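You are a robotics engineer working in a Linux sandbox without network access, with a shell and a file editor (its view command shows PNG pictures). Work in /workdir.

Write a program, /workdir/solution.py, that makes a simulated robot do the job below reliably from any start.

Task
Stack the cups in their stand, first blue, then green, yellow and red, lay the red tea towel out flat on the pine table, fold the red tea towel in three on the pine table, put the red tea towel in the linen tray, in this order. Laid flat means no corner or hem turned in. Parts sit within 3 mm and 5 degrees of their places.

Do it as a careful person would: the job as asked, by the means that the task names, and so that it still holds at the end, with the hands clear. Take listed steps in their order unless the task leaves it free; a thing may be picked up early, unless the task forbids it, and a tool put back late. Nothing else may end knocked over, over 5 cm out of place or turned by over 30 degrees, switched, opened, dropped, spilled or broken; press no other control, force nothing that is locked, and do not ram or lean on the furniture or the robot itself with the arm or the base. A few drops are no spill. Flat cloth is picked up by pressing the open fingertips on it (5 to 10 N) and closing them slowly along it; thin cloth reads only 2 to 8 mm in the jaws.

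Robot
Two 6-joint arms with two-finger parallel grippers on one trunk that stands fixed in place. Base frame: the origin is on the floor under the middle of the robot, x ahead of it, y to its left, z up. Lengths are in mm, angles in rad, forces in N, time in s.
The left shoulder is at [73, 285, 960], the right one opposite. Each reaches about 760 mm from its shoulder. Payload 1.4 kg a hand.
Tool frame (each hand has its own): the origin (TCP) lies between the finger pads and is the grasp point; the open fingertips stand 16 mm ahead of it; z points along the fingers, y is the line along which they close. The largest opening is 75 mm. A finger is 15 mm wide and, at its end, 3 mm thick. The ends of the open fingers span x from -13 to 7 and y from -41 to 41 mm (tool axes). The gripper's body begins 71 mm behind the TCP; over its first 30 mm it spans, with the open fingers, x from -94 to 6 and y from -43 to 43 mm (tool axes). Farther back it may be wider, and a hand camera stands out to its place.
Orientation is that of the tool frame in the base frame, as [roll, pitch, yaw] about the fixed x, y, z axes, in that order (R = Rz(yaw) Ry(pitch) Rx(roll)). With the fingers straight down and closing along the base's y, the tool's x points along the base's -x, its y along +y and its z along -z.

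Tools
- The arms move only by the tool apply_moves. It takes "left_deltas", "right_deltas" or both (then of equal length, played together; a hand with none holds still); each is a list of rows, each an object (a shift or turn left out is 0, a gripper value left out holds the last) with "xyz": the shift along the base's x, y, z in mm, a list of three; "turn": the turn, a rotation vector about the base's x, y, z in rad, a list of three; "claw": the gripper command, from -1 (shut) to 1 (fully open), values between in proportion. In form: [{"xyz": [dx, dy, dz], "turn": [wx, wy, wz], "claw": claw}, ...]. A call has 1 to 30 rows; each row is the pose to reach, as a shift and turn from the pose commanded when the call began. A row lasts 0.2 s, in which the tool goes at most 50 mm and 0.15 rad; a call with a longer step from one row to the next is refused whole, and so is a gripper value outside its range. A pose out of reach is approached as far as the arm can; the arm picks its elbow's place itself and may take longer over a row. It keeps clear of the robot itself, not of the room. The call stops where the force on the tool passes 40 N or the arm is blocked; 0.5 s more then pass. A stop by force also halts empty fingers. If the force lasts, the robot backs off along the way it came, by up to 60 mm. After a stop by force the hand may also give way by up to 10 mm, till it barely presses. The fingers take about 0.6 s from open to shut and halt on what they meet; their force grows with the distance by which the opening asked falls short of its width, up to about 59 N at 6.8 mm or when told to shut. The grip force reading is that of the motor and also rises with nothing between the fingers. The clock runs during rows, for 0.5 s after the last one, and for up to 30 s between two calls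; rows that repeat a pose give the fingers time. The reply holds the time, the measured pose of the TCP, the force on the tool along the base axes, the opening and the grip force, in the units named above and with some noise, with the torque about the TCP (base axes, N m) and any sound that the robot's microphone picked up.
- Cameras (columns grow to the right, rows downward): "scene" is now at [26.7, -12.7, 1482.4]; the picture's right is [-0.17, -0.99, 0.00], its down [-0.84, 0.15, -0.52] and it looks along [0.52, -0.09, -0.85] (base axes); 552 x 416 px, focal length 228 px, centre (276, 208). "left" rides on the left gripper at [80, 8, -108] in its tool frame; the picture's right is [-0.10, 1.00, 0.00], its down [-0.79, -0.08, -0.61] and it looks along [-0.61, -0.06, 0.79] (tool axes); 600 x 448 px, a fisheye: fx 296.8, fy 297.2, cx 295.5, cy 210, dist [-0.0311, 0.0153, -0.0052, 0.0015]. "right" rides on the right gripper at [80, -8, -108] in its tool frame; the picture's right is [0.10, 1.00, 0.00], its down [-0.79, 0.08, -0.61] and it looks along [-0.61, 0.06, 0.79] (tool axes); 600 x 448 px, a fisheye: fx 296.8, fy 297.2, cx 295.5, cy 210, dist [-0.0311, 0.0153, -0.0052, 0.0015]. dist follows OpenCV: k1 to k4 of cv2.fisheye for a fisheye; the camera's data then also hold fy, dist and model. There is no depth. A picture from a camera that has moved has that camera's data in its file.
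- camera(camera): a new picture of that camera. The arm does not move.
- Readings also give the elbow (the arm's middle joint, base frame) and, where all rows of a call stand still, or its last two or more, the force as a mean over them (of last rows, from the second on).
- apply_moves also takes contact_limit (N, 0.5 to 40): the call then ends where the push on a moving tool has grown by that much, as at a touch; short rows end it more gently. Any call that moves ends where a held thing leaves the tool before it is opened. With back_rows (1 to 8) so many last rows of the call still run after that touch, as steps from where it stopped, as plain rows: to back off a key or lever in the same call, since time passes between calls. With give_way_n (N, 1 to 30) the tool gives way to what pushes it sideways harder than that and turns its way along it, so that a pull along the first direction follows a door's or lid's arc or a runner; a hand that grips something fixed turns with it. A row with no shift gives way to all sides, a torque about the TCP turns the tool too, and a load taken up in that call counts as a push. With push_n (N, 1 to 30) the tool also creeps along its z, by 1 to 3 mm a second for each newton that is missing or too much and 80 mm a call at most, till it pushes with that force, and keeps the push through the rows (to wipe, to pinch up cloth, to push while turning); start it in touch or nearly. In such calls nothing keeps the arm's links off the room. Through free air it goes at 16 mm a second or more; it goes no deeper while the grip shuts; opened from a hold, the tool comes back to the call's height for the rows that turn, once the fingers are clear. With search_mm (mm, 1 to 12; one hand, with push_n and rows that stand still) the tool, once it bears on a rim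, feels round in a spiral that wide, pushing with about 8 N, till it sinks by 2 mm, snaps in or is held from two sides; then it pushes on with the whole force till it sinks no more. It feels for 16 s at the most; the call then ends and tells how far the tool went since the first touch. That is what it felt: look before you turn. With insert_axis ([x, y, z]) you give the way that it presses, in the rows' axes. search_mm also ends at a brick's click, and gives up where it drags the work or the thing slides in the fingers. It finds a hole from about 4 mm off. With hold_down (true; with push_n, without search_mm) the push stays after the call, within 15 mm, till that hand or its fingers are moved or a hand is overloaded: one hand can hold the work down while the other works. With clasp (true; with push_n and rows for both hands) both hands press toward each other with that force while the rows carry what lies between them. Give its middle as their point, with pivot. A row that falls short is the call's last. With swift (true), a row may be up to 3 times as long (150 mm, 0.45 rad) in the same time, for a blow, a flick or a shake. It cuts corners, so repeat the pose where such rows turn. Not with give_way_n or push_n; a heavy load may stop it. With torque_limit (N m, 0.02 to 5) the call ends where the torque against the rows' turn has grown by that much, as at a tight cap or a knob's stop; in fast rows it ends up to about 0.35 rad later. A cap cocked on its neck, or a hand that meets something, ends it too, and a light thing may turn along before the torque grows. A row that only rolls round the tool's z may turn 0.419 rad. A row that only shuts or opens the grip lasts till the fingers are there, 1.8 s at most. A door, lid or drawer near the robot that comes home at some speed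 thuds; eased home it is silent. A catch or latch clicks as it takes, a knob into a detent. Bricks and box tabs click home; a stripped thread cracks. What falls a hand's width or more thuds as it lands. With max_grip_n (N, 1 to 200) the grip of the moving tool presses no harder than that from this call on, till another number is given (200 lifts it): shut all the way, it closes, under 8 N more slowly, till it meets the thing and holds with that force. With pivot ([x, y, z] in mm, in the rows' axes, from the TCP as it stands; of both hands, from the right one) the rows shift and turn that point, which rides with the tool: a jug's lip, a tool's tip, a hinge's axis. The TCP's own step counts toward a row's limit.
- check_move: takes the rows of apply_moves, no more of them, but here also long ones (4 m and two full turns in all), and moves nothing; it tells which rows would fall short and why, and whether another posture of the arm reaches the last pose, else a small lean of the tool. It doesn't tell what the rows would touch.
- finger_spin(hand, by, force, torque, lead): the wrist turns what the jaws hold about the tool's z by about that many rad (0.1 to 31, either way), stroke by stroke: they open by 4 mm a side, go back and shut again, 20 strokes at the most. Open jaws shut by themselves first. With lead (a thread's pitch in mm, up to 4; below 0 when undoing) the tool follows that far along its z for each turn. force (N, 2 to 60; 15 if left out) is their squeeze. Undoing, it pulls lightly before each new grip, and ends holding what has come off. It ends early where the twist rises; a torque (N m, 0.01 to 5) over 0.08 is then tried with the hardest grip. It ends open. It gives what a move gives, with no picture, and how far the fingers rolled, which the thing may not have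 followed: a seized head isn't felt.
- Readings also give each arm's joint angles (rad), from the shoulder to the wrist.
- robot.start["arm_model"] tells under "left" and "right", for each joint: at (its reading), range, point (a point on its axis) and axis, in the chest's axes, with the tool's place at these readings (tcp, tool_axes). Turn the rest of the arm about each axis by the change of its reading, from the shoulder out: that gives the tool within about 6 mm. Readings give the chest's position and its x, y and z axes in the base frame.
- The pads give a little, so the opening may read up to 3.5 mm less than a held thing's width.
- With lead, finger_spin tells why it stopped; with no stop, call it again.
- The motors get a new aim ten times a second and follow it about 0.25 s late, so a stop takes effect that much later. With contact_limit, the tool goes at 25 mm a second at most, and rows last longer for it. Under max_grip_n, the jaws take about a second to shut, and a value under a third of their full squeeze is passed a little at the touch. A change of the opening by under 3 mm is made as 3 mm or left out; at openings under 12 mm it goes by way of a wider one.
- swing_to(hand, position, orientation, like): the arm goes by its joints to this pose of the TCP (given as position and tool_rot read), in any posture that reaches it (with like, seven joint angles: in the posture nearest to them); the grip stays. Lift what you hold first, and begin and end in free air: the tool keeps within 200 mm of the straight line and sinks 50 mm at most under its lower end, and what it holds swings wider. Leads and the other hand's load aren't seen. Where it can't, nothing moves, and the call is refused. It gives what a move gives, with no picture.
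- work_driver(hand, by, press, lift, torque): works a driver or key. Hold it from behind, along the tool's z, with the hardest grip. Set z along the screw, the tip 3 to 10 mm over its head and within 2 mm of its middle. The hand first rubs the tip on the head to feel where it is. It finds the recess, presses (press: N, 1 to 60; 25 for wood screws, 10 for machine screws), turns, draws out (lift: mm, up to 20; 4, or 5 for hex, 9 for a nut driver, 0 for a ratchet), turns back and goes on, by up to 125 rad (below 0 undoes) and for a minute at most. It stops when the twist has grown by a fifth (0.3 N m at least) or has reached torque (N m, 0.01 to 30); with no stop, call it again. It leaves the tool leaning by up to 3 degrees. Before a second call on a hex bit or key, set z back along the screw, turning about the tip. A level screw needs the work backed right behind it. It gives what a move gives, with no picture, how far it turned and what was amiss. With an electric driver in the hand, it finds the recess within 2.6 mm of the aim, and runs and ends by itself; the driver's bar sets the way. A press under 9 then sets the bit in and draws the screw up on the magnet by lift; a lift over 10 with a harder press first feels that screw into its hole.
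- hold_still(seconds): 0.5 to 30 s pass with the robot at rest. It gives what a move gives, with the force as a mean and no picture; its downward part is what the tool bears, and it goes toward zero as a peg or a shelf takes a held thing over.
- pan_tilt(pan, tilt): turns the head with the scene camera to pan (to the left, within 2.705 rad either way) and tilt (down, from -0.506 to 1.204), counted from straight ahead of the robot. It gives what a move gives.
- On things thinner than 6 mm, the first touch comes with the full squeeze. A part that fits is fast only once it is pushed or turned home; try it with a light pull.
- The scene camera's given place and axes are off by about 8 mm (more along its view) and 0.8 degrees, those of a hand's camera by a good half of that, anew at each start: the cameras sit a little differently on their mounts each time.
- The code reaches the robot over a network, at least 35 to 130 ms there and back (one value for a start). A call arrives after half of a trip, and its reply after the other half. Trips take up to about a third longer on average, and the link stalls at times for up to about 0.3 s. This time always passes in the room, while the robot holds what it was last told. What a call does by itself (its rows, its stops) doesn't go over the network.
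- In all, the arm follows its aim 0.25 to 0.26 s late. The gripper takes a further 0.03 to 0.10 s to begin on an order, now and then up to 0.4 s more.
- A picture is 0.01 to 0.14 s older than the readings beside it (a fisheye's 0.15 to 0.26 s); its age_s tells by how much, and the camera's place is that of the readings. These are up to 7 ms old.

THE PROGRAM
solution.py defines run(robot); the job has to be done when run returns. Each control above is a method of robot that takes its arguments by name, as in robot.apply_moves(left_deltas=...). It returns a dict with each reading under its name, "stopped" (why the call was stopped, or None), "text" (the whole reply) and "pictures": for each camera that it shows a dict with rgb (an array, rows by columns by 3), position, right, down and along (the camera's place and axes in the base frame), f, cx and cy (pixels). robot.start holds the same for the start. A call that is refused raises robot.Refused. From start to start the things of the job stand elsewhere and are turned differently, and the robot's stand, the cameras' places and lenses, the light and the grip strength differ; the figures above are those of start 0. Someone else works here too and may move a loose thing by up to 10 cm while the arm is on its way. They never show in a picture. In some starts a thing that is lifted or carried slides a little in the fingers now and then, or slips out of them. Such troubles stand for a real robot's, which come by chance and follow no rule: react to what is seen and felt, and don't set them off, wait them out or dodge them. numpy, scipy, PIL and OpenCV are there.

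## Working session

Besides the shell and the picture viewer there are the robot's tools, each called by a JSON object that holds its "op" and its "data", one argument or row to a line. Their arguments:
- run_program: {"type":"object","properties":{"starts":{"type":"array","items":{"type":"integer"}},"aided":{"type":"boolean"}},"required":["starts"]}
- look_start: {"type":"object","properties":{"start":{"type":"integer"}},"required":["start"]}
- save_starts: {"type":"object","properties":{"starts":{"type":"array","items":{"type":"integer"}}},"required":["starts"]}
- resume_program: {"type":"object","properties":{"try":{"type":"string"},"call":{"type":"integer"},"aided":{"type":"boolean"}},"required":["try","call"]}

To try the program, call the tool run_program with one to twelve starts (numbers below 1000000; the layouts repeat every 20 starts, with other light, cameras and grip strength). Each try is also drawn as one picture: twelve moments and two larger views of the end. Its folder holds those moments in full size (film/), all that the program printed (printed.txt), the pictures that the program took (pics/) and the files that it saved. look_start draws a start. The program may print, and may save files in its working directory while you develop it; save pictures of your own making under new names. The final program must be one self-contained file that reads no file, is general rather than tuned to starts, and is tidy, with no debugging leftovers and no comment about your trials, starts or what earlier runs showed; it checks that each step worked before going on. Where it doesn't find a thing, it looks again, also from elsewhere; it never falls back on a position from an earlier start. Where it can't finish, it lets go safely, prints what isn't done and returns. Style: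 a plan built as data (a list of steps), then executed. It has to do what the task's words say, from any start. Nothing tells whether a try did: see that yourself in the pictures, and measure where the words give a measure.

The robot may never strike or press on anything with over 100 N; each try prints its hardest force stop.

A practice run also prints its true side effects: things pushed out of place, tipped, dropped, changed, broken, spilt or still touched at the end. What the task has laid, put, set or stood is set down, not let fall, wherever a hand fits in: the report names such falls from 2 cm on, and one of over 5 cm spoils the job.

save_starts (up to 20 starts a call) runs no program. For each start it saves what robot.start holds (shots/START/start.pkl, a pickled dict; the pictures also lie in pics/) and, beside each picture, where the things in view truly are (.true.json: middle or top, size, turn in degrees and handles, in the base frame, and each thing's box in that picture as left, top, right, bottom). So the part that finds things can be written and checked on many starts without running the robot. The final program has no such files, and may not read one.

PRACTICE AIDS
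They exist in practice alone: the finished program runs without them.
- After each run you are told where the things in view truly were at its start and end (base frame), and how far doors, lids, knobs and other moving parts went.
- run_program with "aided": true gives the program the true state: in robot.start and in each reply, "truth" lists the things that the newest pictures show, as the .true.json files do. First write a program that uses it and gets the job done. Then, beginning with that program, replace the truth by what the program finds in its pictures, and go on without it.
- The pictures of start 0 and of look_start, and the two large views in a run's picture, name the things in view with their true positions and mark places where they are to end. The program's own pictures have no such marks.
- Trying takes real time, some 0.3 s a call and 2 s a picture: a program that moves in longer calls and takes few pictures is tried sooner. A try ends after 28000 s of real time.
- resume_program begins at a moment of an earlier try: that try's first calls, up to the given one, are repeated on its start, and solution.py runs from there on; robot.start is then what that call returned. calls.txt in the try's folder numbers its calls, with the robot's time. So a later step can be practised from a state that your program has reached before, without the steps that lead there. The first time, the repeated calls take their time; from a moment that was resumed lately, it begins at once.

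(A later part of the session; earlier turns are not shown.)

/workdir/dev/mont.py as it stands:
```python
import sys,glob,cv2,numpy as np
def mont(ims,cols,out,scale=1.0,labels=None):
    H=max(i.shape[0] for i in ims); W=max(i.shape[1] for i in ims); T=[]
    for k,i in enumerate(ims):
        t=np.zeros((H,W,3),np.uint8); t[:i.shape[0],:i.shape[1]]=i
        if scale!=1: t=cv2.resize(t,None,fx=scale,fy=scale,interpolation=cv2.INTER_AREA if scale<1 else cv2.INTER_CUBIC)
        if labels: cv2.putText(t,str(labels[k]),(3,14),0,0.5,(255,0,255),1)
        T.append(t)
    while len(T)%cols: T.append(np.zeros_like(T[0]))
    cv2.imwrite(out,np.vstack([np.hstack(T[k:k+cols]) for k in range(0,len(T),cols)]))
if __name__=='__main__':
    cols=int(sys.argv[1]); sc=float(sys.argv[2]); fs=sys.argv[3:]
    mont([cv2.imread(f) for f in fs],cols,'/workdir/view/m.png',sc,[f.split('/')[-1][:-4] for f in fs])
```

```bash
cd /workdir; cat src/e_room.py src/f_motion.py
```

```text
# ---------------------------------------------------------------- free space

CELL, HEAP_TOP = 4.0, 84.0
MOUNT_FRONT, MOUNT_TOP, ROOM_LEFT = 140.0, 925.0, 660.0
CUP_HULL = np.vstack([rings(((12, 0), (22, 0), (27, 7), (27, 46), (14, 46)), 36), HANDLE_LINE + [2.5, 0, 2.5]])


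@lru_cache(maxsize=None)
def hand_points(opening):
    """Points all over the hand, in tool axes."""
    points = np.vstack([lattice(part, 10.0) for part in gripper_parts(opening)])
    return points[np.unique(np.round(points / 5), axis=0, return_index=True)[1]]


def carried(pose, points):
    return pose[0] + points @ pose[1].T


def redness(view):
    return view.chroma[..., 0] - view.chroma[..., 1]


def cloth_mask(view):
    """1 where the picture shows red things, the towel's pale stripes included."""
    if "cloth" not in view.scores:
        red = cv2.morphologyEx((redness(view) > 0.2).astype(np.uint8), cv2.MORPH_OPEN, np.ones((2, 2), np.uint8))
        size = 15 if view.fisheye else 7
        red = cv2.morphologyEx(red, cv2.MORPH_CLOSE, cv2.getStructuringElement(cv2.MORPH_ELLIPSE, (size, size)))
        view.scores["cloth"] = red.astype(np.float32)
    return view.scores["cloth"]


class Room:
    """Where the things on the table are, and the space that they leave for the hands."""

    def __init__(self, table):
        self.table, self.board, self.tray, self.stand = table, None, None, None
        self.cups = {}
        self.grid = Slab(np.array([450.0, 0.0]), 0.0, np.array([500.0, 850.0]), TABLE_Z).grid(CELL)
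        self.heap = np.zeros(self.grid.shape[:2])

    def cells(self, points):
        index = np.round((points[..., :2] - self.grid[0, 0, :2]) / CELL).astype(int)
        return tuple(np.moveaxis(np.clip(index, 0, np.array(self.heap.shape) - 1), -1, 0))

    def floor(self, points):
        """Height of the table or the board under points."""
        on_board = self.board is not None and self.board.outside(points) < 0
        return np.where(on_board, BOARD_TOP, TABLE_Z)

    def heights(self, without=(), margin=8.0):
        """Map of how high things stand, each widened by the margin."""
        heights = np.where(self.table.outside(self.grid) < 0, self.floor(self.grid), 0.0)
        heights[self.table.local(self.grid)[..., 0] > TABLE_HALF[0] + 10] = 2000
        heights[self.grid[..., 1] > ROOM_LEFT] = 2000
        heights[(self.grid[..., 0] < MOUNT_FRONT) & (np.abs(self.grid[..., 1]) < 400)] = MOUNT_TOP
        if self.tray and "tray" not in without:
            heights[self.tray.outside(self.grid) < 6] = TRAY_TOP
        if "towel" not in without:
            heights = np.maximum(heights, np.where(self.heap > 0, TABLE_Z + self.heap, 0))
        solids = [cup.world(CUP_HULL) for colour, cup in self.cups.items() if colour not in without]
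        if self.stand and "stand" not in without:
            solids.append(self.stand.world(rings([(r, STAND_HEIGHT + 20 * (r < 30)) for r in range(4, 37, 4)], 72)))
        for points in solids:
            np.maximum.at(heights, self.cells(points), points[:, 2])
        reach = int(round(margin / CELL))
        return cv2.dilate(heights, cv2.getStructuringElement(cv2.MORPH_ELLIPSE, (2 * reach + 1,) * 2))

    def clearance(self, heights, points):
        """How far the points stay above everything."""
        return float((points[..., 2] - heights[self.cells(points)]).min())

    def find_heap(self, views):
        """Carves the towel's heap out of the views, as a map of heights."""
        layers = np.arange(4.0, HEAP_TOP, 8.0)
        points = self.grid[None] + layers[:, None, None, None] * UP
        red = seen = 0
        for view in views:
            clear = view.clear.copy()
            for cup in self.cups.values():
                clear[view.cover(cup.world(CUP_HULL), 4)] = 0
            pixels = view.project(points)
            shown = sample(clear, pixels) > 0.99
            red, seen = red + shown * sample(cloth_mask(view), pixels), seen + shown
        solid = (red > 0.8 * seen) & (seen >= min(2, len(views))) & (self.table.outside(self.grid) < 30)
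        heap = (solid * (layers[:, None, None] + 4)).max(0)
        self.heap = heap * largest(ndimage.binary_opening(heap > 0, iterations=2))


def largest(mask):
    """The largest connected part of a mask, its holes filled."""
    labels, count = ndimage.label(mask)
    if not count:
        return mask > 0
    return ndimage.binary_fill_holes(labels == 1 + np.bincount(labels.ravel())[1:].argmax())


# ---------------------------------------------------------------- motion

ROW_SHIFT, ROW_TURN, CALL_ROWS = 48.0, 0.145, 30


def reading(reply, hand):
    return (np.array(reply[hand + "_position"], float),
            Rotation.from_euler("xyz", reply[hand + "_tool_rot"]).as_matrix())


class Arm:
    """One arm's state. Joint angles are as read; poses are in the world."""

    def __init__(self, hand, reply, calibration):
        self.hand, self.calibration = hand, calibration
        self.aim = reading(reply, hand)
        self.lag = {1: JOINT_FRICTION.copy(), -1: -JOINT_FRICTION}
        self.claw = 1.0
        self.yaw = inverse(hand, *self.aim)[0]
        self.read(reply)
        self.goal = self.q

    def drag(self, motor, play):
        """The arm follows the shoulder's upright joint only once the play in it is used up."""
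        self.yaw = np.clip(self.yaw, motor - play, motor + play)

    def read(self, reply):
        self.reading = reading(reply, self.hand)
        self.q = inverse(self.hand, *self.reading)
        self.drag(self.q[0], SHOULDER_PLAY)
        self.q[0] = self.yaw
        self.opening = float(reply[self.hand + "_opening"])
        self.force = np.array(reply[self.hand + "_contact_force"], float)

    def pose_at(self, q):
        return self.calibration.pose(self.hand, q)

    @property
    def pose(self):
        return self.pose_at(self.q)

    def solve(self, pose):
        return self.calibration.readings(self.hand, pose)

    def reaches(self, pose, margin=0.03):
        return joint_margin(self.solve(pose)) > margin

    def line(self, poses, step):
        """Joint angles along straight lines through the poses, from where the arm was last sent."""
        track, last = [], self.pose_at(self.goal)
        for pose in poses:
            count = max(length(pose[0] - last[0]) / step, length(turn_of(pose[1] @ last[1].T)) * 250 / step)
            track += [self.solve(between(last, pose, t)) for t in np.linspace(0, 1, int(count) + 2)[1:]]
            last = pose
        return track

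    def aims(self, track):
        """Joint aims that make the joints follow the track in spite of their friction."""
        aims, at, way = [], self.q.copy(), np.zeros(6)
        lead = inverse(self.hand, *self.aim) - self.q
        for q in track:
            moves = np.abs(q - at) > 0.0006
            way = np.where(moves, np.sign(q - at), way)
            at = np.where(moves, q, at)
            lead = np.where(way > 0, self.lag[1], np.where(way < 0, self.lag[-1], lead))
            aims.append(np.clip(at + lead, JOINT_LOW - [0, 0, 0.1, 0, 0, 0] + 0.004, JOINT_HIGH - 0.004))
        return aims, way

    def learn(self, way):
        """Updates each joint's lag from where it came to rest."""
        lag = inverse(self.hand, *self.aim) - self.q
        for sign in (1, -1):
            change = np.where(way == sign, np.clip(lag - self.lag[sign], -0.015, 0.015), 0)
            self.lag[sign] = np.clip(self.lag[sign] + change, -0.06, 0.06)
            self.lag[-sign] = self.lag[-sign] + 0.5 * change
        middle = (self.lag[1] + self.lag[-1]) / 2
        half = np.clip((self.lag[1] - self.lag[-1]) / 2, 0.4 * JOINT_FRICTION, 2.2 * JOINT_FRICTION)
        self.lag = {1: middle + half, -1: middle - half}


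class Rig:
    """The robot: moves in world poses and takes calibrated pictures."""

    def __init__(self, robot):
        self.robot = robot
        self.calibration = Calibration()
        self.arms = {hand: Arm(hand, robot.start, self.calibration) for hand in HANDS}
        self.stopped = None

    def read(self, reply):
        for arm in self.arms.values():
            arm.read(reply)
        self.stopped = reply["stopped"]

    def look(self, name):
        picture = self.robot.camera(camera=name)["pictures"][name]
        return self.calibration.finish(View(name, picture, self.arms.get(name)))

    def send(self, aims, claws=None, **options):
        """Plays lists of joint aims, one list for each hand that moves. False if it was cut short."""
        count = max(map(len, aims.values()))
        poses = {h: [self.arms[h].aim] + [forward(h, a[min(i, len(a) - 1)]) for i in range(count)]
                 for h, a in aims.items()}
        rows = []
        for i in range(count):
            parts = max(max(length(p[i + 1][0] - p[i][0]) / ROW_SHIFT,
                            length(turn_of(p[i + 1][1] @ p[i][1].T)) / ROW_TURN) for p in poses.values())
            for share in np.linspace(0, 1, int(parts) + 2)[1:]:
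                rows.append({h: (between(p[i], p[i + 1], share),
                                 claws[h][min(i, len(claws[h]) - 1)] if claws and h in claws else None)
                             for h, p in poses.items()})
        for first in range(0, len(rows), CALL_ROWS):
            if not self.call(rows[first:first + CALL_ROWS], options):
                return False
        return True

    def call(self, rows, options):
        deltas = {}
        for hand in rows[0]:
            for row in rows:
                self.arms[hand].drag(inverse(hand, *row[hand][0])[0], JOINT_FRICTION[0])
            position, axes = self.arms[hand].aim
            deltas[hand + "_deltas"] = [
                {"xyz": (pose[0] - position).tolist(), "turn": turn_of(pose[1] @ axes.T).tolist(),
                 **({} if claw is None else {"claw": float(claw)})} for pose, claw in (row[hand] for row in rows)]
        self.read(self.robot.apply_moves(**deltas, **options))
        short = False
        for hand, (pose, claw) in rows[-1].items():
            arm = self.arms[hand]
            arm.aim, arm.claw = pose, arm.claw if claw is None else claw
            short = short or np.abs(inverse(hand, *pose) - arm.q).max() > 0.2
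        if self.stopped or short:
            for hand in rows[0]:
                self.resume(self.arms[hand])
        return not (self.stopped or short)

    def resume(self, arm):
        """After a stop the robot's own aim is unknown: a swing to where the arm is sets it anew."""
        position, axes = arm.reading
        arm.aim, arm.goal = (position, axes), arm.q
        stopped = self.stopped
        try:
            self.read(self.robot.swing_to(hand=arm.hand, position=position.tolist(),
                                          orientation=Rotation.from_matrix(axes).as_euler("xyz").tolist()))
        except self.robot.Refused:
            pass
        self.stopped = stopped

    def follow(self, tracks, claws=None, free=True):
        """Moves along joint tracks; free tells that nothing but friction holds the hands back."""
        planned = {hand: self.arms[hand].aims(track + track[-1:]) for hand, track in tracks.items()}
        for hand, track in tracks.items():
            self.arms[hand].goal = track[-1]
        done = self.send({hand: aims for hand, (aims, _) in planned.items()}, claws)
        if done and free:
            for hand, (_, way) in planned.items():
                self.arms[hand].learn(way)
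        return done

    def move(self, hand, *poses, step=28.0, claw=None, free=True):
        """Straight lines through the poses, step mm a row."""
        return self.follow({hand: self.arms[hand].line(poses, step)}, None if claw is None else {hand: [claw]}, free)

    def settle(self, hand, tolerance=1.2, tries=3):
        """Corrects what friction left between the arm and its goal."""
        arm = self.arms[hand]
        for _ in range(tries):
            (position, axes), (goal, goal_axes) = arm.pose, arm.pose_at(arm.goal)
            if length(position - goal) < tolerance and length(turn_of(axes @ goal_axes.T)) < 0.008 * tolerance:
                return
            self.follow({hand: [arm.goal]})
```

```bash
cd /workdir; cat src/g_worker.py src/h_cups.py
```

```text
# ---------------------------------------------------------------- looking round and getting about

SURVEY = (((300, -330, 1000), 0, 15), ((340, -290, 875), 0, 25), ((330, -300, 1120), 0, 40), ((470, -300, 990), 0, 48),
          ((390, -260, 975), 55, 20), ((370, -380, 975), -50, 15), ((300, -170, 975), 20, 0))
PARK = ((250, -450, 980), -35, 12)
LIMB = 42.0 * np.array([[0, 0, -1], [0.8, 0, -0.6], [-0.8, 0, -0.6], [0, 0.8, -0.6], [0, -0.8, -0.6]])


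def sided(hand, position, yaw, lean):
    """A pose given for the right hand, in degrees, or its mirror image for the left."""
    side = 1 if hand == "right" else -1
    return np.array(position, float) * [1, side, 1], tool(side * deg(yaw), deg(lean))


def shifted(pose, shift):
    return pose[0] + shift, pose[1]


def within_limits(q):
    return np.clip(q, JOINT_LOW + 0.04, JOINT_HIGH - 0.04)


def joint_line(hand, start, end):
    way = length(forward(hand, end)[0] - forward(hand, start)[0])
    return list(np.linspace(start, end, int(max(np.abs(end - start).max() / 0.11, way / 36)) + 2)[1:])


class Worker:
    """Keeps track of the room and takes the hands through it."""

    def __init__(self, robot):
        self.rig = Rig(robot)
        self.arms = self.rig.arms
        self.room = None

    def tour(self, hands, poses):
        """Pictures of the hands' cameras from poses that lie above everything on the table."""
        views = []
        for pose in poses:
            goals = {hand: self.arms[hand].solve(sided(hand, *pose)) for hand in hands}
            self.rig.follow({hand: joint_line(hand, self.arms[hand].goal, within_limits(q)) for hand, q in goals.items()})
            views += [self.rig.look(hand) for hand in hands]
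        return views

    def calibrate(self):
        views = self.tour(HANDS, SURVEY + (PARK,))
        self.rig.read(self.rig.robot.pan_tilt(pan=0.0, tilt=1.02))
        scene = self.rig.look("scene")
        table = best_rectangle(scene, scene.features(), np.array([510.0, 0.0]), (420, 720), TABLE_HALF, TABLE_Z,
                               deg(np.arange(-8, 8.1, 1)))
        self.rig.calibration.solve(views + [scene], table)
        self.room = Room(table)
        self.take_stock(views + [scene])

    def take_stock(self, views):
        """Finds all things in the views, of which the last is the scene camera's."""
        room, table = self.room, self.room.table
        room.board, room.tray = find_board(views[-1], table), find_tray(views[-1], table)
        for colour in CUP_CHROMA:
            cup = find_cup(colour, views, table)
            if cup:
                room.cups[colour] = cup
        room.find_heap(views)
        room.stand = find_stand(views, table, [cup.world(CUP_BODY) for cup in room.cups.values()])

    def body_points(self, hand, q, points):
        """World points of the hand, of what it holds (points, in tool axes) and of the forearm."""
        elbow, wrist, centre = chain(hand, q)[0][2:5] + self.rig.calibration.shift[hand]
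        arm = np.vstack([np.linspace(centre, wrist, 4), np.linspace(wrist, elbow, 10)])
        return np.vstack([carried(self.arms[hand].pose_at(q), points), (arm[:, None] + LIMB).reshape(-1, 3)])

    def fits(self, hand, pose, heights, points, gap=4.0, margin=0.07):
        """Whether the hand reaches a pose and has room there."""
        q = self.arms[hand].solve(pose)
        return joint_margin(q) > margin and self.room.clearance(heights, self.body_points(hand, q, points)) > gap

    def route(self, hand, pose, without=(), load=None):
        """Joint track that rises, crosses as low as is clear, and comes down on the pose."""
        arm = self.arms[hand]
        heights, points = self.room.heights(without, 16.0), hand_points(75.0)
        points = points if load is None else np.vstack([points, load])
        ends = arm.pose_at(arm.goal), pose
        for level in np.arange(min(end[0][2] for end in ends), 1150, 12.0):
            lifts = [[within_limits(arm.solve((at_height(position, z), axes)))
                      for z in np.linspace(position[2], max(position[2], level), int(max(level - position[2], 0) / 24) + 2)]
                     for position, axes in ends]
            across = [lifts[0][-1]] + joint_line(hand, lifts[0][-1], lifts[1][-1])
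            fine = np.linspace(across[0], across[-1], 3 * len(across))
            if all(self.room.clearance(heights, self.body_points(hand, q, points)) > 12 for q in fine):
                return lifts[0][1:] + across + lifts[1][::-1]
        raise Failure("no free way for the %s hand" % hand)

    def travel(self, hand, pose, without=(), load=None, claw=None):
        return self.rig.follow({hand: self.route(hand, pose, without, load)}, None if claw is None else {hand: [claw]})

    def grip(self, hand, claw):
        """Works the fingers with the arm at rest; returns the opening."""
        self.rig.call([{hand: (self.arms[hand].aim, claw)}] * 3, {})
        return self.arms[hand].opening


# ---------------------------------------------------------------- stacking the cups

HANDLE_GRIP = np.array([45.0, 0.0, 29.0]), tool(np.pi, deg(55))
HANDLE_OPENING, HANDLE_BACK, BODY_GRIP_HEIGHT = 36.0, 26.0, 33.0
HANDLE_WIDTHS, BODY_WIDTHS = (2.5, 10.0), (47.0, 59.0)
HOVER = STAND_HEIGHT + 12


def claw_for(opening):
    return min(opening / 37.5 - 1, 1.0)


def pose_on(body, grip):
    """World pose of a grip that is given in a body's axes."""
    return body.world(grip[0]), body.axes @ grip[1]


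def grip_of(body, pose):
    return body.local(pose[0]), body.axes.T @ pose[1]


def body_in(pose, grip):
    """Where a body is that a hand at this pose holds by this grip."""
    axes = pose[1] @ grip[1].T
    return Body(pose[0] - axes @ grip[0], axes)


def load_of(grip):
    return (CUP_HULL - grip[0]) @ grip[1]


def upright(cup):
    return Body(cup.world(23 * UP) - 23 * UP, rot_z(cup.yaw), cup.match)


class Stacker:
    """Puts cups into the stand. The wires leave room only for a cup held by its handle, so a cup
    whose handle is out of reach, or that stands in the hand's way, is first set down elsewhere."""

    def __init__(self, worker, hand="right"):
        self.worker, self.rig, self.hand = worker, worker.rig, hand
        self.arm = worker.arms[hand]
        self.stacked = []

    @property
    def room(self):
        return self.worker.room

    def seat(self, gap, height):
        """A cup on the stand's axis with its handle in the given gap between the wires."""
        stand = self.room.stand
        return Body(at_height(stand.position, TABLE_Z + height), rot_z(stand.yaw + gap * np.pi / 2))

    def seat_height(self):
        return STAND_FLOOR + CUP_PITCH * len(self.stacked)

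    def way_in_free(self, gap, heights):
        poses = [pose_on(self.seat(gap, height), HANDLE_GRIP) for height in (self.seat_height() - 4, HOVER + 10)]
        poses += [shifted(pose, HANDLE_BACK * self.seat(gap, 0).axes[:, 0]) for pose in poses]
        return all(self.worker.fits(self.hand, pose, heights, hand_points(HANDLE_OPENING), 2.0) for pose in poses)

    def in_the_way(self, gap, colour):
        """The things that keep the hand from lowering this cup through a gap; None if it is out of reach."""
        loose = set(self.room.cups) - set(self.stacked) - {colour} | {"towel"}
        fixed = {"stand", colour, *self.stacked}
        if not self.way_in_free(gap, self.room.heights(loose | fixed)):
            return None
        return [name for name in sorted(loose) if not self.way_in_free(gap, self.room.heights(loose - {name} | fixed, 12.0))]

    def choose_gap(self, colour):
        def cost(gap):
            blocking = self.in_the_way(gap, colour)
            if blocking is None:
                return np.inf
            handle = self.seat(gap, 0).axes[:, 0]
            turn = abs(wrap(bearing(-handle) - bearing(self.room.stand.position - SHOULDER[self.hand])))
            other = self.stacked and handle @ self.room.cups[self.stacked[-1]].axes[:, 0] < 0.7
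            return 2 * turn + 0.5 * len(blocking) + 2 * ("towel" in blocking) + 3 * bool(other)

        gap = min(range(4), key=cost)
        if cost(gap) == np.inf:
            raise Failure("the stand is out of reach")
        return gap

    def handle_free(self, cup, heights):
        """Whether the hand can come at the cup's handle and lift it."""
        pose = pose_on(cup, HANDLE_GRIP)
        poses = pose, shifted(pose, HANDLE_BACK * cup.axes[:, 0]), shifted(pose, 130 * UP)
        return cup.tilt < deg(6) and all(
            self.worker.fits(self.hand, pose, heights, hand_points(HANDLE_OPENING), 5.0, 0.12) for pose in poses)

    def body_grips(self, cup, heights):
        """Grips from above that keep the fingers off the handle and have room, the best first."""
        grips = []
        for turn, lean in product(deg([-40, -25, -10, 10, 25, 40, 130, 145, 160, 180, 200, 215, 230]), deg([0, 12, 24, 36, 45])):
            grip = BODY_GRIP_HEIGHT * UP, tool(turn, lean)
            pose = pose_on(cup, grip)
            if self.arm.reaches(shifted(pose, 55 * UP), 0.05) and self.worker.fits(self.hand, pose, heights, hand_points(75.0)):
                grips.append((lean + 0.2 * np.abs(self.arm.solve(pose)[4:]).sum(), grip))
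        return [grip for _, grip in sorted(grips, key=lambda entry: entry[0])]

    def spots(self, colour, gap):
        """Flat, free places for a cup, well clear of the hand's way to the stand; the nearest first."""
        room, seat = self.room, self.seat(gap, 0)
        spots = room.table.grid(20.0, 45.0).reshape(-1, 3)
        heights = room.heights({colour}, 52.0)
        free = heights[room.cells(spots)] <= TABLE_Z
        if room.board:
            spots[room.board.outside(spots) < -32, 2] = BOARD_TOP
            free |= (spots[:, 2] == BOARD_TOP) & (heights[room.cells(spots)] <= BOARD_TOP)
        along, aside = seat.local(spots)[:, :2].T
        free &= (length(spots - seat.position) > 130) & ((along < 0) | (along > 290) | (np.abs(aside) > 95))
        spots = spots[free & (length((spots - SHOULDER[self.hand])[:, :2]) < 580)]
        return spots[np.argsort(length(spots - room.cups[colour].position))]

    def plan_move(self, colour, gap):
        """A grip on the cup's body, and a place from where its handle can be taken."""
        cup, heights = self.room.cups[colour], self.room.heights({colour}, 12.0)
        grips = self.body_grips(cup, heights) or self.body_grips(cup, self.room.heights({colour}, 4.0))
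        for turns in ((0, 25, -25), (50, -50, 75, -75)):
            for spot, turn in product(self.spots(colour, gap), deg(turns)):
                place = Body(spot, rot_z(bearing(SHOULDER[self.hand] - spot) + turn))
                if not self.handle_free(place, heights):
                    continue
                for grip in grips:
                    pose = pose_on(place, grip)
                    if self.arm.reaches(shifted(pose, 45 * UP), 0.07) and self.worker.fits(self.hand, pose, heights, hand_points(75.0)):
                        return grip, place
        raise Failure("no way to take the %s cup" % colour)

    def see_cup(self, colour, doubt, least=0.55):
        """Measures a cup anew with the hand's camera; False if it is not where it was."""
        view, old = self.rig.look(self.hand), self.room.cups[colour]
        cup = fit_cup(old, colour, view, doubt, tilt=0.1 if doubt else 0.04)
        trace("see", colour, view, old, cup)
        if cup.match < least:
            return False
        self.room.cups[colour] = cup if cup.tilt > deg(5) else upright(cup)
        return True

    def holds(self, widths):
        return not self.rig.stopped and widths[0] < self.arm.opening < widths[1]

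    def let_go(self, back=(0, 0, 0)):
        """Opens the hand and takes it up from where it is."""
        self.worker.grip(self.hand, max(self.arm.claw, claw_for(self.arm.opening + 30)))
        pose = shifted(self.arm.pose, back)
        self.rig.move(self.hand, pose, shifted(pose, 55 * UP), step=14.0)

    def set_down(self, colour, grip, place):
        """Carries the cup to a place and stands it there; False if it was lost on the way."""
        pose = pose_on(place, grip)
        carried_there = self.worker.travel(self.hand, shifted(pose, 22 * UP), {colour}, load_of(grip))
        self.room.cups[colour] = place
        return carried_there and self.rig.move(self.hand, shifted(pose, -4 * UP), step=7.0, free=False)

    def move_cup(self, colour, gap):
        grip, place = self.plan_move(colour, gap)
        self.worker.travel(self.hand, shifted(pose_on(self.room.cups[colour], grip), 55 * UP), claw=1.0)
        if not self.see_cup(colour, 12.0):
            return False
        cup = self.room.cups[colour]
        pose = pose_on(cup, grip)
        self.rig.move(self.hand, shifted(pose, 40 * UP), pose, step=14.0)
        self.rig.settle(self.hand, 2.5, 1)
        grip = grip_of(cup, self.arm.pose)
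        trace("grip", self.worker.grip(self.hand, -1.0))
        done = self.holds(BODY_WIDTHS) and self.set_down(colour, grip, place)
        trace("down", done, self.arm.opening, self.arm.pose[0] - pose_on(place, grip)[0])
        self.let_go()
        return done and self.see_cup(colour, 8.0)

    def take_handle(self, colour):
        """Pinches the cup's handle and lifts it; returns the grip, or None."""
        def before():
            cup = upright(self.room.cups[colour])
            return shifted(pose_on(cup, HANDLE_GRIP), HANDLE_BACK * cup.axes[:, 0])

        self.worker.travel(self.hand, shifted(before(), 115 * UP), claw=1.0)
        if not self.see_cup(colour, 12.0):
            return None
        self.rig.move(self.hand, shifted(before(), 80 * UP), before(), step=20.0, claw=claw_for(HANDLE_OPENING))
        if not self.see_cup(colour, 0.0):
            return None
        cup = upright(self.room.cups[colour])
        self.rig.move(self.hand, pose_on(cup, HANDLE_GRIP), step=8.0)
        self.rig.settle(self.hand, 2.0, 2)
        grip = grip_of(cup, self.arm.pose)
        trace("pinch", self.worker.grip(self.hand, -1.0), grip[0])
        if not self.holds(HANDLE_WIDTHS):
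            self.let_go(HANDLE_BACK * cup.axes[:, 0])
            return None
        self.rig.move(self.hand, shifted(self.arm.pose, 30 * UP), step=10.0)
        return grip[0] * [1, 0, 1], HANDLE_GRIP[1]

    def see_held(self, colour, grip, view):
        """The grip as the picture shows it, for the cup may have slid or tipped in the fingers."""
        fits = []
        for pitch in deg([0, 9, -9, 20, -20, 32]):
            guess = body_in(view.tool, (grip[0], rot([0, pitch, 0]) @ grip[1]))
            fits.append(fit_body(guess, np.r_[2.5, 1.5, 2.0, 0.03, 0.05, 1e-4], [view], cup_marks(colour), (6.0, 3.0, 1.5), grip[0]))
            if fits[-1].match > 0.85:
                break
        cup = max(fits, key=lambda fit: fit.match)
        trace("held", grip_of(cup, view.tool)[0], np.degrees(turn_of(grip_of(cup, view.tool)[1] @ HANDLE_GRIP[1].T)), len(fits))
        return cup

    def see_stand(self, view, held, gap, doubt):
        """Measures the stand by its wires; False if it is not where it was. The lowest cup, which
        the ring in the base centres, tells the stand's distance better than a picture does."""
        hidden = [held.world(CUP_BODY)] + [self.room.cups[name].world(CUP_MOUTH) for name in self.stacked[-1:]]
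        shifts = box(np.arange(-doubt, doubt + 0.1, 1.5), np.arange(-doubt, doubt + 0.1, 0.5), [0])
        stand = fit_wires(self.seat(gap, 0), [view], hidden, shifts, deg([0.0] if self.stacked else np.arange(-5, 5.1, 1.25)))
        trace("both", "", view, held, held, self.room.stand, stand)
        if stand.match < 0.15:
            return False
        if self.stacked:
            off = stand.local(self.room.cups[self.stacked[0]].position)[0]
            stand.position = stand.world([off - np.clip(off, -0.7, 0.7), 0, 0])
        self.room.stand = Body(stand.position, stand.axes @ rot_z(-gap * np.pi / 2))
        return True

    def insert(self, colour, grip, gap):
        """Lowers the held cup between the wires; False if it was lost or could not go in."""
        def over(height, back=0.0):
            seat = self.seat(gap, height)
            return shifted(pose_on(seat, grip), back * seat.axes[:, 0])

        if not self.worker.travel(self.hand, over(HOVER), {colour}, load_of(grip)):
            return False
        for doubt in (9.0, 3.0, 3.0):
            view = self.rig.look(self.hand)
            held = self.see_held(colour, grip, view)
            if held.match < 0.5 or not self.see_stand(view, held, gap, doubt):
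                return False
            grip = grip_of(held, view.tool)
            miss = self.seat(gap, HOVER).local(held.position)
            trace("miss", miss, np.degrees(held.tilt))
            if length(miss[:2]) < 2.5 and held.tilt < deg(2):
                break
            self.rig.move(self.hand, over(HOVER), step=8.0)
        height = self.seat_height()
        if not self.rig.move(self.hand, over(HOVER - 25), over(height + 11), step=9.0):
            return False
        self.rig.settle(self.hand)
        trace("above", self.seat(gap, height + 11).local(body_in(self.arm.pose, grip).position))
        self.rig.move(self.hand, over(height - 3), step=4.0, free=False)
        for _ in range(3):
            miss = self.seat(gap, height).local(body_in(self.arm.pose, grip).position)
            trace("seated", miss, self.arm.force)
            if length(miss[:2]) < 1.2 and miss[2] < 3:
                break
            self.rig.follow({self.hand: [self.arm.goal]}, free=False)
        self.room.cups[colour] = Body(at_height(body_in(self.arm.pose, grip).position, TABLE_Z + height), self.seat(gap, 0).axes)
        self.worker.grip(self.hand, claw_for(HANDLE_OPENING))
        self.rig.move(self.hand, over(height, HANDLE_BACK), over(height + 60, HANDLE_BACK + 20), step=12.0)
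        view = self.rig.look(self.hand)
        trace("see", colour, view, self.room.cups[colour], fit_cup(self.room.cups[colour], colour, view, 0.0, tilt=0.04))
        self.rig.move(self.hand, over(HOVER, HANDLE_BACK + 20), step=20.0)
        self.stacked.append(colour)
        return True

    def stack(self, colour):
        for _ in range(8):
            gap = self.choose_gap(colour)
            blocking = self.in_the_way(gap, colour)
            trace("stack", colour, gap, blocking)
            if "towel" in blocking:
                raise Failure("towel in the way")
            if blocking or not self.handle_free(self.room.cups[colour], self.room.heights({colour})):
                if not self.move_cup((blocking + [colour])[0], gap):
                    self.search()
                continue
            grip = self.take_handle(colour)
            if grip is None:
                self.search()
                continue
            if self.insert(colour, grip, gap):
                return
            self.rig.look(self.hand); self.rig.look("scene")
            raise Failure("insert failed")

    def search(self):
        self.worker.travel(self.hand, sided(self.hand, *SURVEY[0]), claw=1.0)
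        views = self.worker.tour([self.hand], SURVEY[3:] + (PARK,))
        for colour in set(CUP_CHROMA) - set(self.stacked):
            self.room.cups[colour] = find_cup(colour, views, self.room.table) or self.room.cups[colour]
            trace("found", colour, self.room.cups[colour])
```

```bash
cd /workdir; cat dev/harness.py dev/e3.py dev/build.sh dev/load.py
```

```text
import pickle as _pk, os as _os
class Spy:
    """dev only: records every call"""
    def __init__(s,robot):
        s._r=robot; s.start=robot.start; s.Refused=robot.Refused; s.log=[('start',{},robot.start)]; s.n=0; s.truth=robot.start.get('truth')
    def __getattr__(s,name):
        f=getattr(s._r,name)
        def call(**kw):
            s.n+=1
            r=f(**kw); s.log.append((name,kw,r))
            if r.get('truth') and r.get('pictures'): s.truth=r['truth']
            if r.get('stopped'): print('  [stopped]',s.n,r['stopped'])
            return r
        return call
    def save(s): _pk.dump(s.log,open('log.pkl','wb'))
def T(spy,name): return [t for t in spy.truth if name in t['name']]
np.set_printoptions(precision=2,suppress=True,linewidth=200)
def err(rig,h):
    a=rig.arms[h]; p,R=a.pose; g,G=a.pose_at(a.goal)
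    return 'pos %s err %s rot %s F %s open %.1f'%(p.round(1),(p-g).round(1),np.degrees(turn_of(R@G.T)).round(1),a.force,a.opening)
SPY=[None]
def _dots(im,px,col,s=1,o=(0,0),r=1):
    for u in (np.asarray(px).reshape(-1,2)-o+.5)*s-.5:
        if np.all(np.abs(u)<5000): cv2.circle(im,tuple(np.round(u*8).astype(int)),int(r*8),col,-1,cv2.LINE_AA,3)
def _b(b): return '%s y%.0f t%.1f m%.2f'%(b.position.round(1),np.degrees(b.yaw),np.degrees(b.tilt),b.match)
def trace(tag,*a):
    n=SPY[0].n if SPY[0] else 0
    views=[x for x in a if isinstance(x,View)]
    print(n,tag,*[_b(x) if isinstance(x,Body) else (x.round(1) if isinstance(x,np.ndarray) else round(x,2) if isinstance(x,float) else x) for x in a if not isinstance(x,View)])
    if views and tag in('see','both'):
        v=views[0]; im=cv2.resize(v.rgb[...,::-1],None,fx=2,fy=2,interpolation=cv2.INTER_CUBIC); B=[x for x in a if isinstance(x,Body)]
        _dots(im,outline(v,B[1].world(CUP_BODY),40)[1],(255,255,255),2); _dots(im,v.project(B[1].world(HANDLE_LINE)),(255,0,255),2); _dots(im,v.project(B[1].world(CUP_MOUTH[::3])),(255,255,0),2)
        if tag=='both': _dots(im,v.project(B[3].world(wire_points(np.arange(151,0,-10.)))),(255,0,255),2); _dots(im,v.project(B[3].world(STAND_DISC[:48:2])),(255,0,0),2)
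        cv2.imwrite('t%03d_%s.jpg'%(n,tag),im[:600,200:1000])
def run(robot):
    spy=SPY[0]=Spy(robot); w=Worker(spy); s=Stacker(w)
    try:
        w.calibrate(); r=w.room
        _pk.dump((w.rig.calibration.__dict__,r.table.__dict__),open('cal2.pkl','wb'))
        for k,c in r.cups.items(): trace(k,c)
        trace('stand',r.stand,r.heap.max(),(r.heap>0).sum()*16)
        for c in CUP_CHROMA: s.stack(c)
        w.travel('right',sided('right',*PARK))
    except Failure as e: print('FAIL',e)
    finally: spy.save()
#!/bin/bash
# build.sh experiment.py : sources + harness + experiment
cd /workdir; cat src/[a-y]*.py dev/harness.py "$1" > solution.py; python3 -m py_compile solution.py && wc -l solution.py
import glob,sys
sys.path.insert(0,'/workdir/dev')
for _f in sorted(glob.glob('/workdir/src/*.py')): exec(compile(open(_f).read(),_f,'exec'))
import pickle,json,time
from mont import mont
np.set_printoptions(precision=2,suppress=True,linewidth=200)
def read_pose(r,h): return np.array(r[h+'_position'],float),Rotation.from_euler('xyz',r[h+'_tool_rot']).as_matrix()
def dots(im,px,col=(255,255,0),s=1,o=(0,0),r=1):
    for u in (np.asarray(px).reshape(-1,2)-o+.5)*s-.5:
        if np.all(np.abs(u)<5000): cv2.circle(im,tuple(np.round(u*8).astype(int)),int(r*8),col,-1,cv2.LINE_AA,3)
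def crop(v,c,w,s):
    x,y=np.clip(np.round(c),0,[599,447]).astype(int); im=cv2.copyMakeBorder(v.rgb[...,::-1],w,w+60,w,w+60,0)[y:y+2*w,x:x+2*w]
    return cv2.resize(im,None,fx=s,fy=s,interpolation=cv2.INTER_CUBIC),(x-w,y-w)
def load_views(run):
    """all pictures of a logged run as uncalibrated Views (with .truth, .idx)"""
    log=pickle.load(open('/workdir/runs/%s/log.pkl'%run,'rb')); last=log[0][2]; V=[]
    for i,(n,kw,r) in enumerate(log):
        if i==0: cal=Calibration(); arms={h:Arm(h,r,cal) for h in HANDS}
        if 'left_position' in r:
            for h in HANDS:
                a=arms[h]
                for row in kw.get(h+'_deltas',[]): a.drag(inverse(h,a.aim[0]+row['xyz'],rot(row['turn'])@a.aim[1])[0],JOINT_FRICTION[0])
                if kw.get(h+'_deltas'): a.aim=(a.aim[0]+row['xyz'],rot(row['turn'])@a.aim[1])
                a.read(r)
                if n=='swing_to' and kw['hand']==h: a.aim=a.reading
            last=r
        for name,p in r.get('pictures',{}).items():
            v=View(name,p,arms.get(name))
            v.truth=r.get('truth'); v.idx=i; v.last=last; V.append(v)
    return log,V
def truth_of(V,name):
    for v in V:
        t=[t for t in v.truth or [] if name in t['name']]
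        if t: return t
def cal_views(run):
    log,V=load_views(run); cal=Calibration(); c,t=pickle.load(open('/workdir/runs/%s/cal2.pkl'%run,'rb')); cal.__dict__.update(c)
    for v in V: cal.finish(v)
    return log,{v.idx:v for v in V},cal,Slab(**t)
```

```bash
cd /workdir; ls start0/pics shots/0 shots/0/pics; python3 - <<'E'
import json,glob
for s in (0,1,2,3,9):
    f=glob.glob(f'shots/{s}/pics/*scene*.true.json')[0]
    t=json.load(open(f))
    if s==0: print(json.dumps(t)[:3500])
    tt=t if isinstance(t,list) else t.get('things')
    for x in tt:
        if 'towel' in x['name']: print(s,x)
E
```

```text
shots/0:
pics
start.pkl

shots/0/pics:
000_left.json
000_left.png
000_left.true.json
000_right.json
000_right.png
000_right.true.json
000_scene.json
000_scene.png
000_scene.true.json

start0/pics:
000_left.json
000_left.png
000_right.json
000_right.png
000_scene.json
000_scene.png
{"time_s": 0.0, "things": [{"name": "wire cup stand", "centre": [656.0, -487.0, 815.0], "size": [80.0, 80.0, 151.0], "yaw": 39.0, "tilt": 0, "foot_top_z": [740.0, 891.0], "box": [344, 131, 373, 170]}, {"name": "stacking cup", "centre": [338.0, -213.0, 763.0], "size": [74.0, 54.0, 46.0], "yaw": 86.0, "tilt": 0, "foot_top_z": [740.0, 786.0], "box": [304, 226, 325, 244]}, {"name": "stacking cup", "centre": [354.0, -429.0, 771.0], "size": [74.0, 54.0, 46.0], "yaw": -179.0, "tilt": 0, "foot_top_z": [748.0, 794.0], "box": [360, 209, 379, 229]}, {"name": "stacking cup", "centre": [563.0, -304.0, 763.0], "size": [74.0, 54.0, 46.0], "yaw": -60.0, "tilt": 0, "foot_top_z": [740.0, 786.0], "box": [312, 175, 327, 192]}, {"name": "stacking cup", "centre": [480.0, -477.0, 771.0], "size": [74.0, 54.0, 46.0], "yaw": -153.0, "tilt": 0, "foot_top_z": [748.0, 794.0], "box": [359, 181, 377, 197]}, {"name":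 "red tea towel", "centre": [451.0, -102.0, 758.0], "corners": [[410.0, -202.0, 754.0], [517.0, -193.0, 741.0], [514.0, -12.0, 743.0], [377.0, -35.0, 750.0]], "top_z": 801.0, "own_corners": [[479.0, -13.0, 745.0], [389.0, -134.0, 741.0], [410.0, -197.0, 757.0], [550.0, -56.0, 742.0]], "lies_open": 0.22, "box": [258, 192, 305, 236]}, {"name": "pine table", "top": [514.0, -120.0, 740.0], "size": [1010.0, 489.0], "yaw": -90.0}, {"name": "linen tray", "top": [480.0, 245.0, 746.0], "size": [188.0, 338.0], "yaw": -90.0}, {"name": "draining board", "centre": [419.0, -491.0, 744.0], "size": [190.0, 180.0, 8.0], "yaw": -99.0, "tilt": 0, "foot_top_z": [740.0, 748.0], "box": [347, 188, 407, 228]}, {"name": "linen tray", "centre": [480.0, 245.0, 757.0], "size": [200.0, 350.0, 35.0], "yaw": -90.0, "tilt": 0, "foot_top_z": [740.0, 775.0], "box": [148, 201, 213, 275]}]}
0 {'name': 'red tea towel', 'centre': [451.0, -102.0, 758.0], 'corners': [[410.0, -202.0, 754.0], [517.0, -193.0, 741.0], [514.0, -12.0, 743.0], [377.0, -35.0, 750.0]], 'top_z': 801.0, 'own_corners': [[479.0, -13.0, 745.0], [389.0, -134.0, 741.0], [410.0, -197.0, 757.0], [550.0, -56.0, 742.0]], 'lies_open': 0.22, 'box': [258, 192, 305, 236]}
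1 {'name': 'red tea towel', 'centre': [453.0, -111.0, 760.0], 'corners': [[535.0, -162.0, 743.0], [510.0, -26.0, 741.0], [402.0, -24.0, 746.0], [374.0, -172.0, 762.0]], 'top_z': 802.0, 'own_corners': [[510.0, -26.0, 741.0], [383.0, -110.0, 742.0], [388.0, -172.0, 771.0], [549.0, -113.0, 743.0]], 'lies_open': 0.19, 'box': [250, 160, 306, 206]}
2 {'name': 'red tea towel', 'centre': [495.0, -53.0, 759.0], 'corners': [[476.0, -152.0, 749.0], [589.0, -54.0, 742.0], [491.0, 53.0, 741.0], [402.0, -11.0, 741.0]], 'top_z': 810.0, 'own_corners': [[491.0, 53.0, 741.0], [442.0, -93.0, 742.0], [469.0, -147.0, 761.0], [581.0, -10.0, 741.0]], 'lies_open': 0.19, 'box': [271, 183, 319, 233]}
3 {'name': 'red tea towel', 'centre': [465.0, 46.0, 759.0], 'corners': [[422.0, -50.0, 750.0], [521.0, -45.0, 754.0], [537.0, 130.0, 747.0], [396.0, 110.0, 754.0]], 'top_z': 815.0, 'own_corners': [[496.0, 134.0, 742.0], [419.0, 9.0, 741.0], [422.0, -50.0, 750.0], [565.0, 83.0, 741.0]], 'lies_open': 0.21, 'box': [244, 199, 293, 233]}
9 {'name': 'red tea towel', 'centre': [443.0, -34.0, 761.0], 'corners': [[385.0, -120.0, 757.0], [542.0, -64.0, 741.0], [497.0, 48.0, 741.0], [370.0, 34.0, 744.0]], 'top_z': 810.0, 'own_corners': [[472.0, 60.0, 741.0], [373.0, -61.0, 742.0], [386.0, -118.0, 759.0], [523.0, -18.0, 741.0]], 'lies_open': 0.21, 'box': [265, 170, 327, 232]}
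```

View /workdir/start0/pics/000_scene.png

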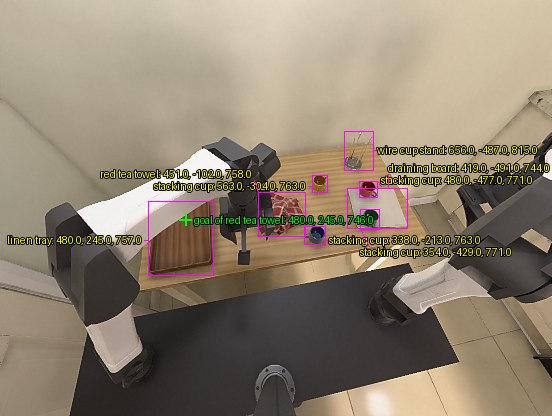

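```bash
cd /workdir; ls runs; ls runs/004_start9 runs/004_start9/pics; cat runs/004_start9/printed.txt | head -50; cat dev/e1.py; cat dev/mont.py
```

```text
002_start2
003_start2
004_start9
005_start12
005_start4
005_start7
006_start3
006_start5
009_start2
009_start3
009_start5
010_start2
010_start4
010_start7
011_start5
011_start9
012_start0
012_start1
012_start10
012_start3
012_start4
012_start6
012_start7
012_start8
runs/004_start9:
calls.txt
film
film.png
log.pkl
pics
printed.txt
solution.py

runs/004_start9/pics:
000_left.json
000_left.png
000_right.json
000_right.png
000_scene.json
000_scene.png
003_left.json
003_left.png
005_left.json
005_left.png
008_left.json
008_left.png
011_left.json
011_left.png
013_left.json
013_left.png
014_scene.json
014_scene.png
016_scene.json
016_scene.png
018_scene.json
018_scene.png
019_left.json
019_left.png
021_right.json
021_right.png
 left t 3.6 pos [462.1  39.5 853.8] err [-4.  -1.4  3.8] rot err [0.3 0.1 0.2] F [-4.6, 2.2, -0.2] open 40.9 0.0
 left t 4.9 pos [468.5  36.3 784. ] err [ 2.4 -4.6  9. ] rot err [-0.2 -0.8  0.3] F [0.7, -0.6, 1.2] open 40.9 0.1
SHORT left stopped in row 6 (left hand): the force on the tool changed by as much as was asked; the commanded pose now lies on the row's line, as far along as the tool got | ["left joints allow a turn about the tool's z of: [2.094, -2.094]", "stopped in row 6 (left hand): the force on the tool changed by as much as was asked; the commanded pose now lies on the row's line, as far along as the tool got"]
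 left t 7.0 pos [469.2  36.  765.2] err [0. 0. 0.] rot err [0. 0. 0.] F [0.0, 0.7, 0.8] open 40.9 0.0
clock: 7.0
left_position: [469.2, 36.0, 765.2]
left_tool_rot: [-3.138, 0.279, 2.622]
left_contact_force: [0.0, 0.7, 0.8]
left_wrist_torque: [-0.01, 0.03, 0.01]
left_opening: 40.9
left_grip_force: 0.0
left_joint angles: [0.572, 0.946, 0.0, 1.299, 0.618, 1.581, 0.049]
left_elbow: [257.2, 173.0, 1113.9]
right_position: [249.0, -448.7, 978.8]
right_tool_rot: [-3.129, 0.195, 2.541]
right_contact_force: [0.9, 0.3, -0.1]
right_wrist_torque: [-0.02, -0.02, -0.01]
right_opening: 75.0
right_grip_force: 0.0
right_joint angles: [-0.656, -0.134, 0.0, 1.939, 1.141, 1.573, -0.054]
right_elbow: [48.0, -290.8, 1222.0]
left joints allow a turn about the tool's z of: [2.094, -2.094]
chest position: [-0.1, -0.1, 960.0]
chest axes: [[1.0, 0.0, 0.0], [0.0, 1.0, 0.0], [0.0, 0.0, 1.0]]
head pan, tilt: [0.065, 1.058]
stopped in row 6 (left hand): the force on the tool changed by as much as was asked; the commanded pose now lies on the row's line, as far along as the tool got
clock: 18.1
left_position: [482.5, 23.8, 762.8]
left_tool_rot: [-3.122, 0.314, 2.623]
left_contact_force: [-4.0, 1.8, 8.0]
left_mean force: [-4.32, 2.48, 7.59]
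left_wrist_torque: [0.01, 0.1, 0.01]
left_opening: 2.5
left_grip_force: 53.5
left_joint angles: [0.574, 0.988, 0.0, 1.232, 0.606, 1.569, 0.052]
left_elbow: [262.0, 169.0, 1105.2]
right_position: [249.0, -448.8, 978.8]
right_tool_rot: [-3.129, 0.195, 2.541]
right_contact_force: [0.3, -0.4, 0.6]
right_mean force: [0.04, 0.11, -0.06]
right_wrist_torque: [0.0, 0.02, -0.03]
right_opening: 75.0
right_grip_force: 0.0
right_joint angles: [-0.656, -0.134, 0.0, 1.939, 1.141, 1.573, -0.054]
right_elbow: [48.0, -290.8, 1222.0]
left joints allow a turn about the tool's z of: [2.094, -2.094]
chest position: [-0.2, -0.1, 960.0]
chest axes: [[1.0, 0.0, 0.0002], [0.0, 1.0, 0.0], [-0.0002, 0.0, 1.0]]
head pan, tilt: [0.065, 1.058]
SHORT left None | ["left joints allow a turn about the tool's z of: [2.094, -2.094]"]
SURVEY = [((300,-330,1000),0,15),((470,-300,990),0,48),((390,-260,975),55,20),((370,-380,975),-50,15),((300,-170,975),20,0),((250,-450,980),-35,12)]
def mirrored(hand,p,yaw,lean):
    s=1 if hand=='right' else -1
    return np.array(p,float)*[1,s,1],tool(deg(yaw)*s,deg(lean))
def joint_track(a,b,n): return [a+(b-a)*t for t in np.linspace(0,1,n+1)[1:]]
def calibrate(rig):
    views=[]
    for p,yaw,lean in SURVEY:
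        tr={}
        for h in HANDS:
            a=rig.arms[h]; q=a.solve(mirrored(h,p,yaw,lean)); assert joint_margin(q)>0.02,(h,p,q); tr[h]=joint_track(a.goal,q,int(np.abs(q-a.goal).max()/0.11)+2)
        rig.follow(tr)
        for h in HANDS: views.append(rig.look(h))
    rig.read(rig.robot.pan_tilt(pan=0.0,tilt=1.02))
    sc=rig.look('scene'); views.append(sc)
    table=best_rectangle(sc,sc.features(),np.array([510.,0]),(420,720),TABLE_HALF,TABLE_Z,deg(np.arange(-8,8.1,1)))
    print(table); t=time.time(); print(rig.calibration.solve(views,table),time.time()-t); print(table)
    for k in rig.calibration.mount: print(k,rig.calibration.mount[k][:3],np.degrees(rig.calibration.mount[k][3:]),np.degrees(rig.calibration.joints.get(k,0)),rig.calibration.tint[k])
    return table,views
import time
def run(robot):
    spy=Spy(robot); rig=Rig(spy)
    try:
        table,views=calibrate(rig)
        # settle tests
        for p,yaw,lean in [((450,-250,980),10,50),((452,-252,950),10,50),((400,-200,950),10,30),((402,-200,950),10,30),((400,-198,952),10,30)]:
            rig.move('right',mirrored('right',p,yaw,lean)); print('move',err(rig,'right'))
            for k in range(3): rig.follow({'right':[rig.arms['right'].goal]}); print('   it',err(rig,'right'))
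            rig.read(spy.hold_still(seconds=2)); print('   hold',err(rig,'right'),rig.arms['right'].lag)
        # views of the right gripper
        rig.move('right',(np.array([380,-130,1000.]),tool(0,deg(20))))
        rig.move('left',(np.array([330,200,1000.]),tool(deg(-45),deg(30))))
        for lp,ly,ll,ry_,rl,claw in [((330,40,1130),-90,50,0,20,1),((330,40,1130),-90,50,0,20,-1),((330,40,1130),-90,50,90,0,1),((330,40,1130),-90,50,-60,0,1)]:
            A=(np.array(lp,float),tool(deg(ly),deg(ll))); B=(np.array([340,-170,1000.]),tool(deg(ry_),deg(rl)))
            print(rig.arms['left'].reaches(A),rig.arms['right'].reaches(B),rig.arms['left'].solve(A),rig.arms['right'].solve(B))
            rig.move('right',B,claw=claw); rig.move('left',A); rig.look('left')
        _pk.dump(rig.calibration.__dict__,open('cal.pkl','wb'))
    finally: spy.save()
import sys,glob,cv2,numpy as np
def mont(ims,cols,out,scale=1.0,labels=None):
    H=max(i.shape[0] for i in ims); W=max(i.shape[1] for i in ims); T=[]
    for k,i in enumerate(ims):
        t=np.zeros((H,W,3),np.uint8); t[:i.shape[0],:i.shape[1]]=i
        if scale!=1: t=cv2.resize(t,None,fx=scale,fy=scale,interpolation=cv2.INTER_AREA if scale<1 else cv2.INTER_CUBIC)
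        if labels: cv2.putText(t,str(labels[k]),(3,14),0,0.5,(255,0,255),1)
        T.append(t)
    while len(T)%cols: T.append(np.zeros_like(T[0]))
    cv2.imwrite(out,np.vstack([np.hstack(T[k:k+cols]) for k in range(0,len(T),cols)]))
if __name__=='__main__':
    cols=int(sys.argv[1]); sc=float(sys.argv[2]); fs=sys.argv[3:]
    mont([cv2.imread(f) for f in fs],cols,'/workdir/view/m.png',sc,[f.split('/')[-1][:-4] for f in fs])
```

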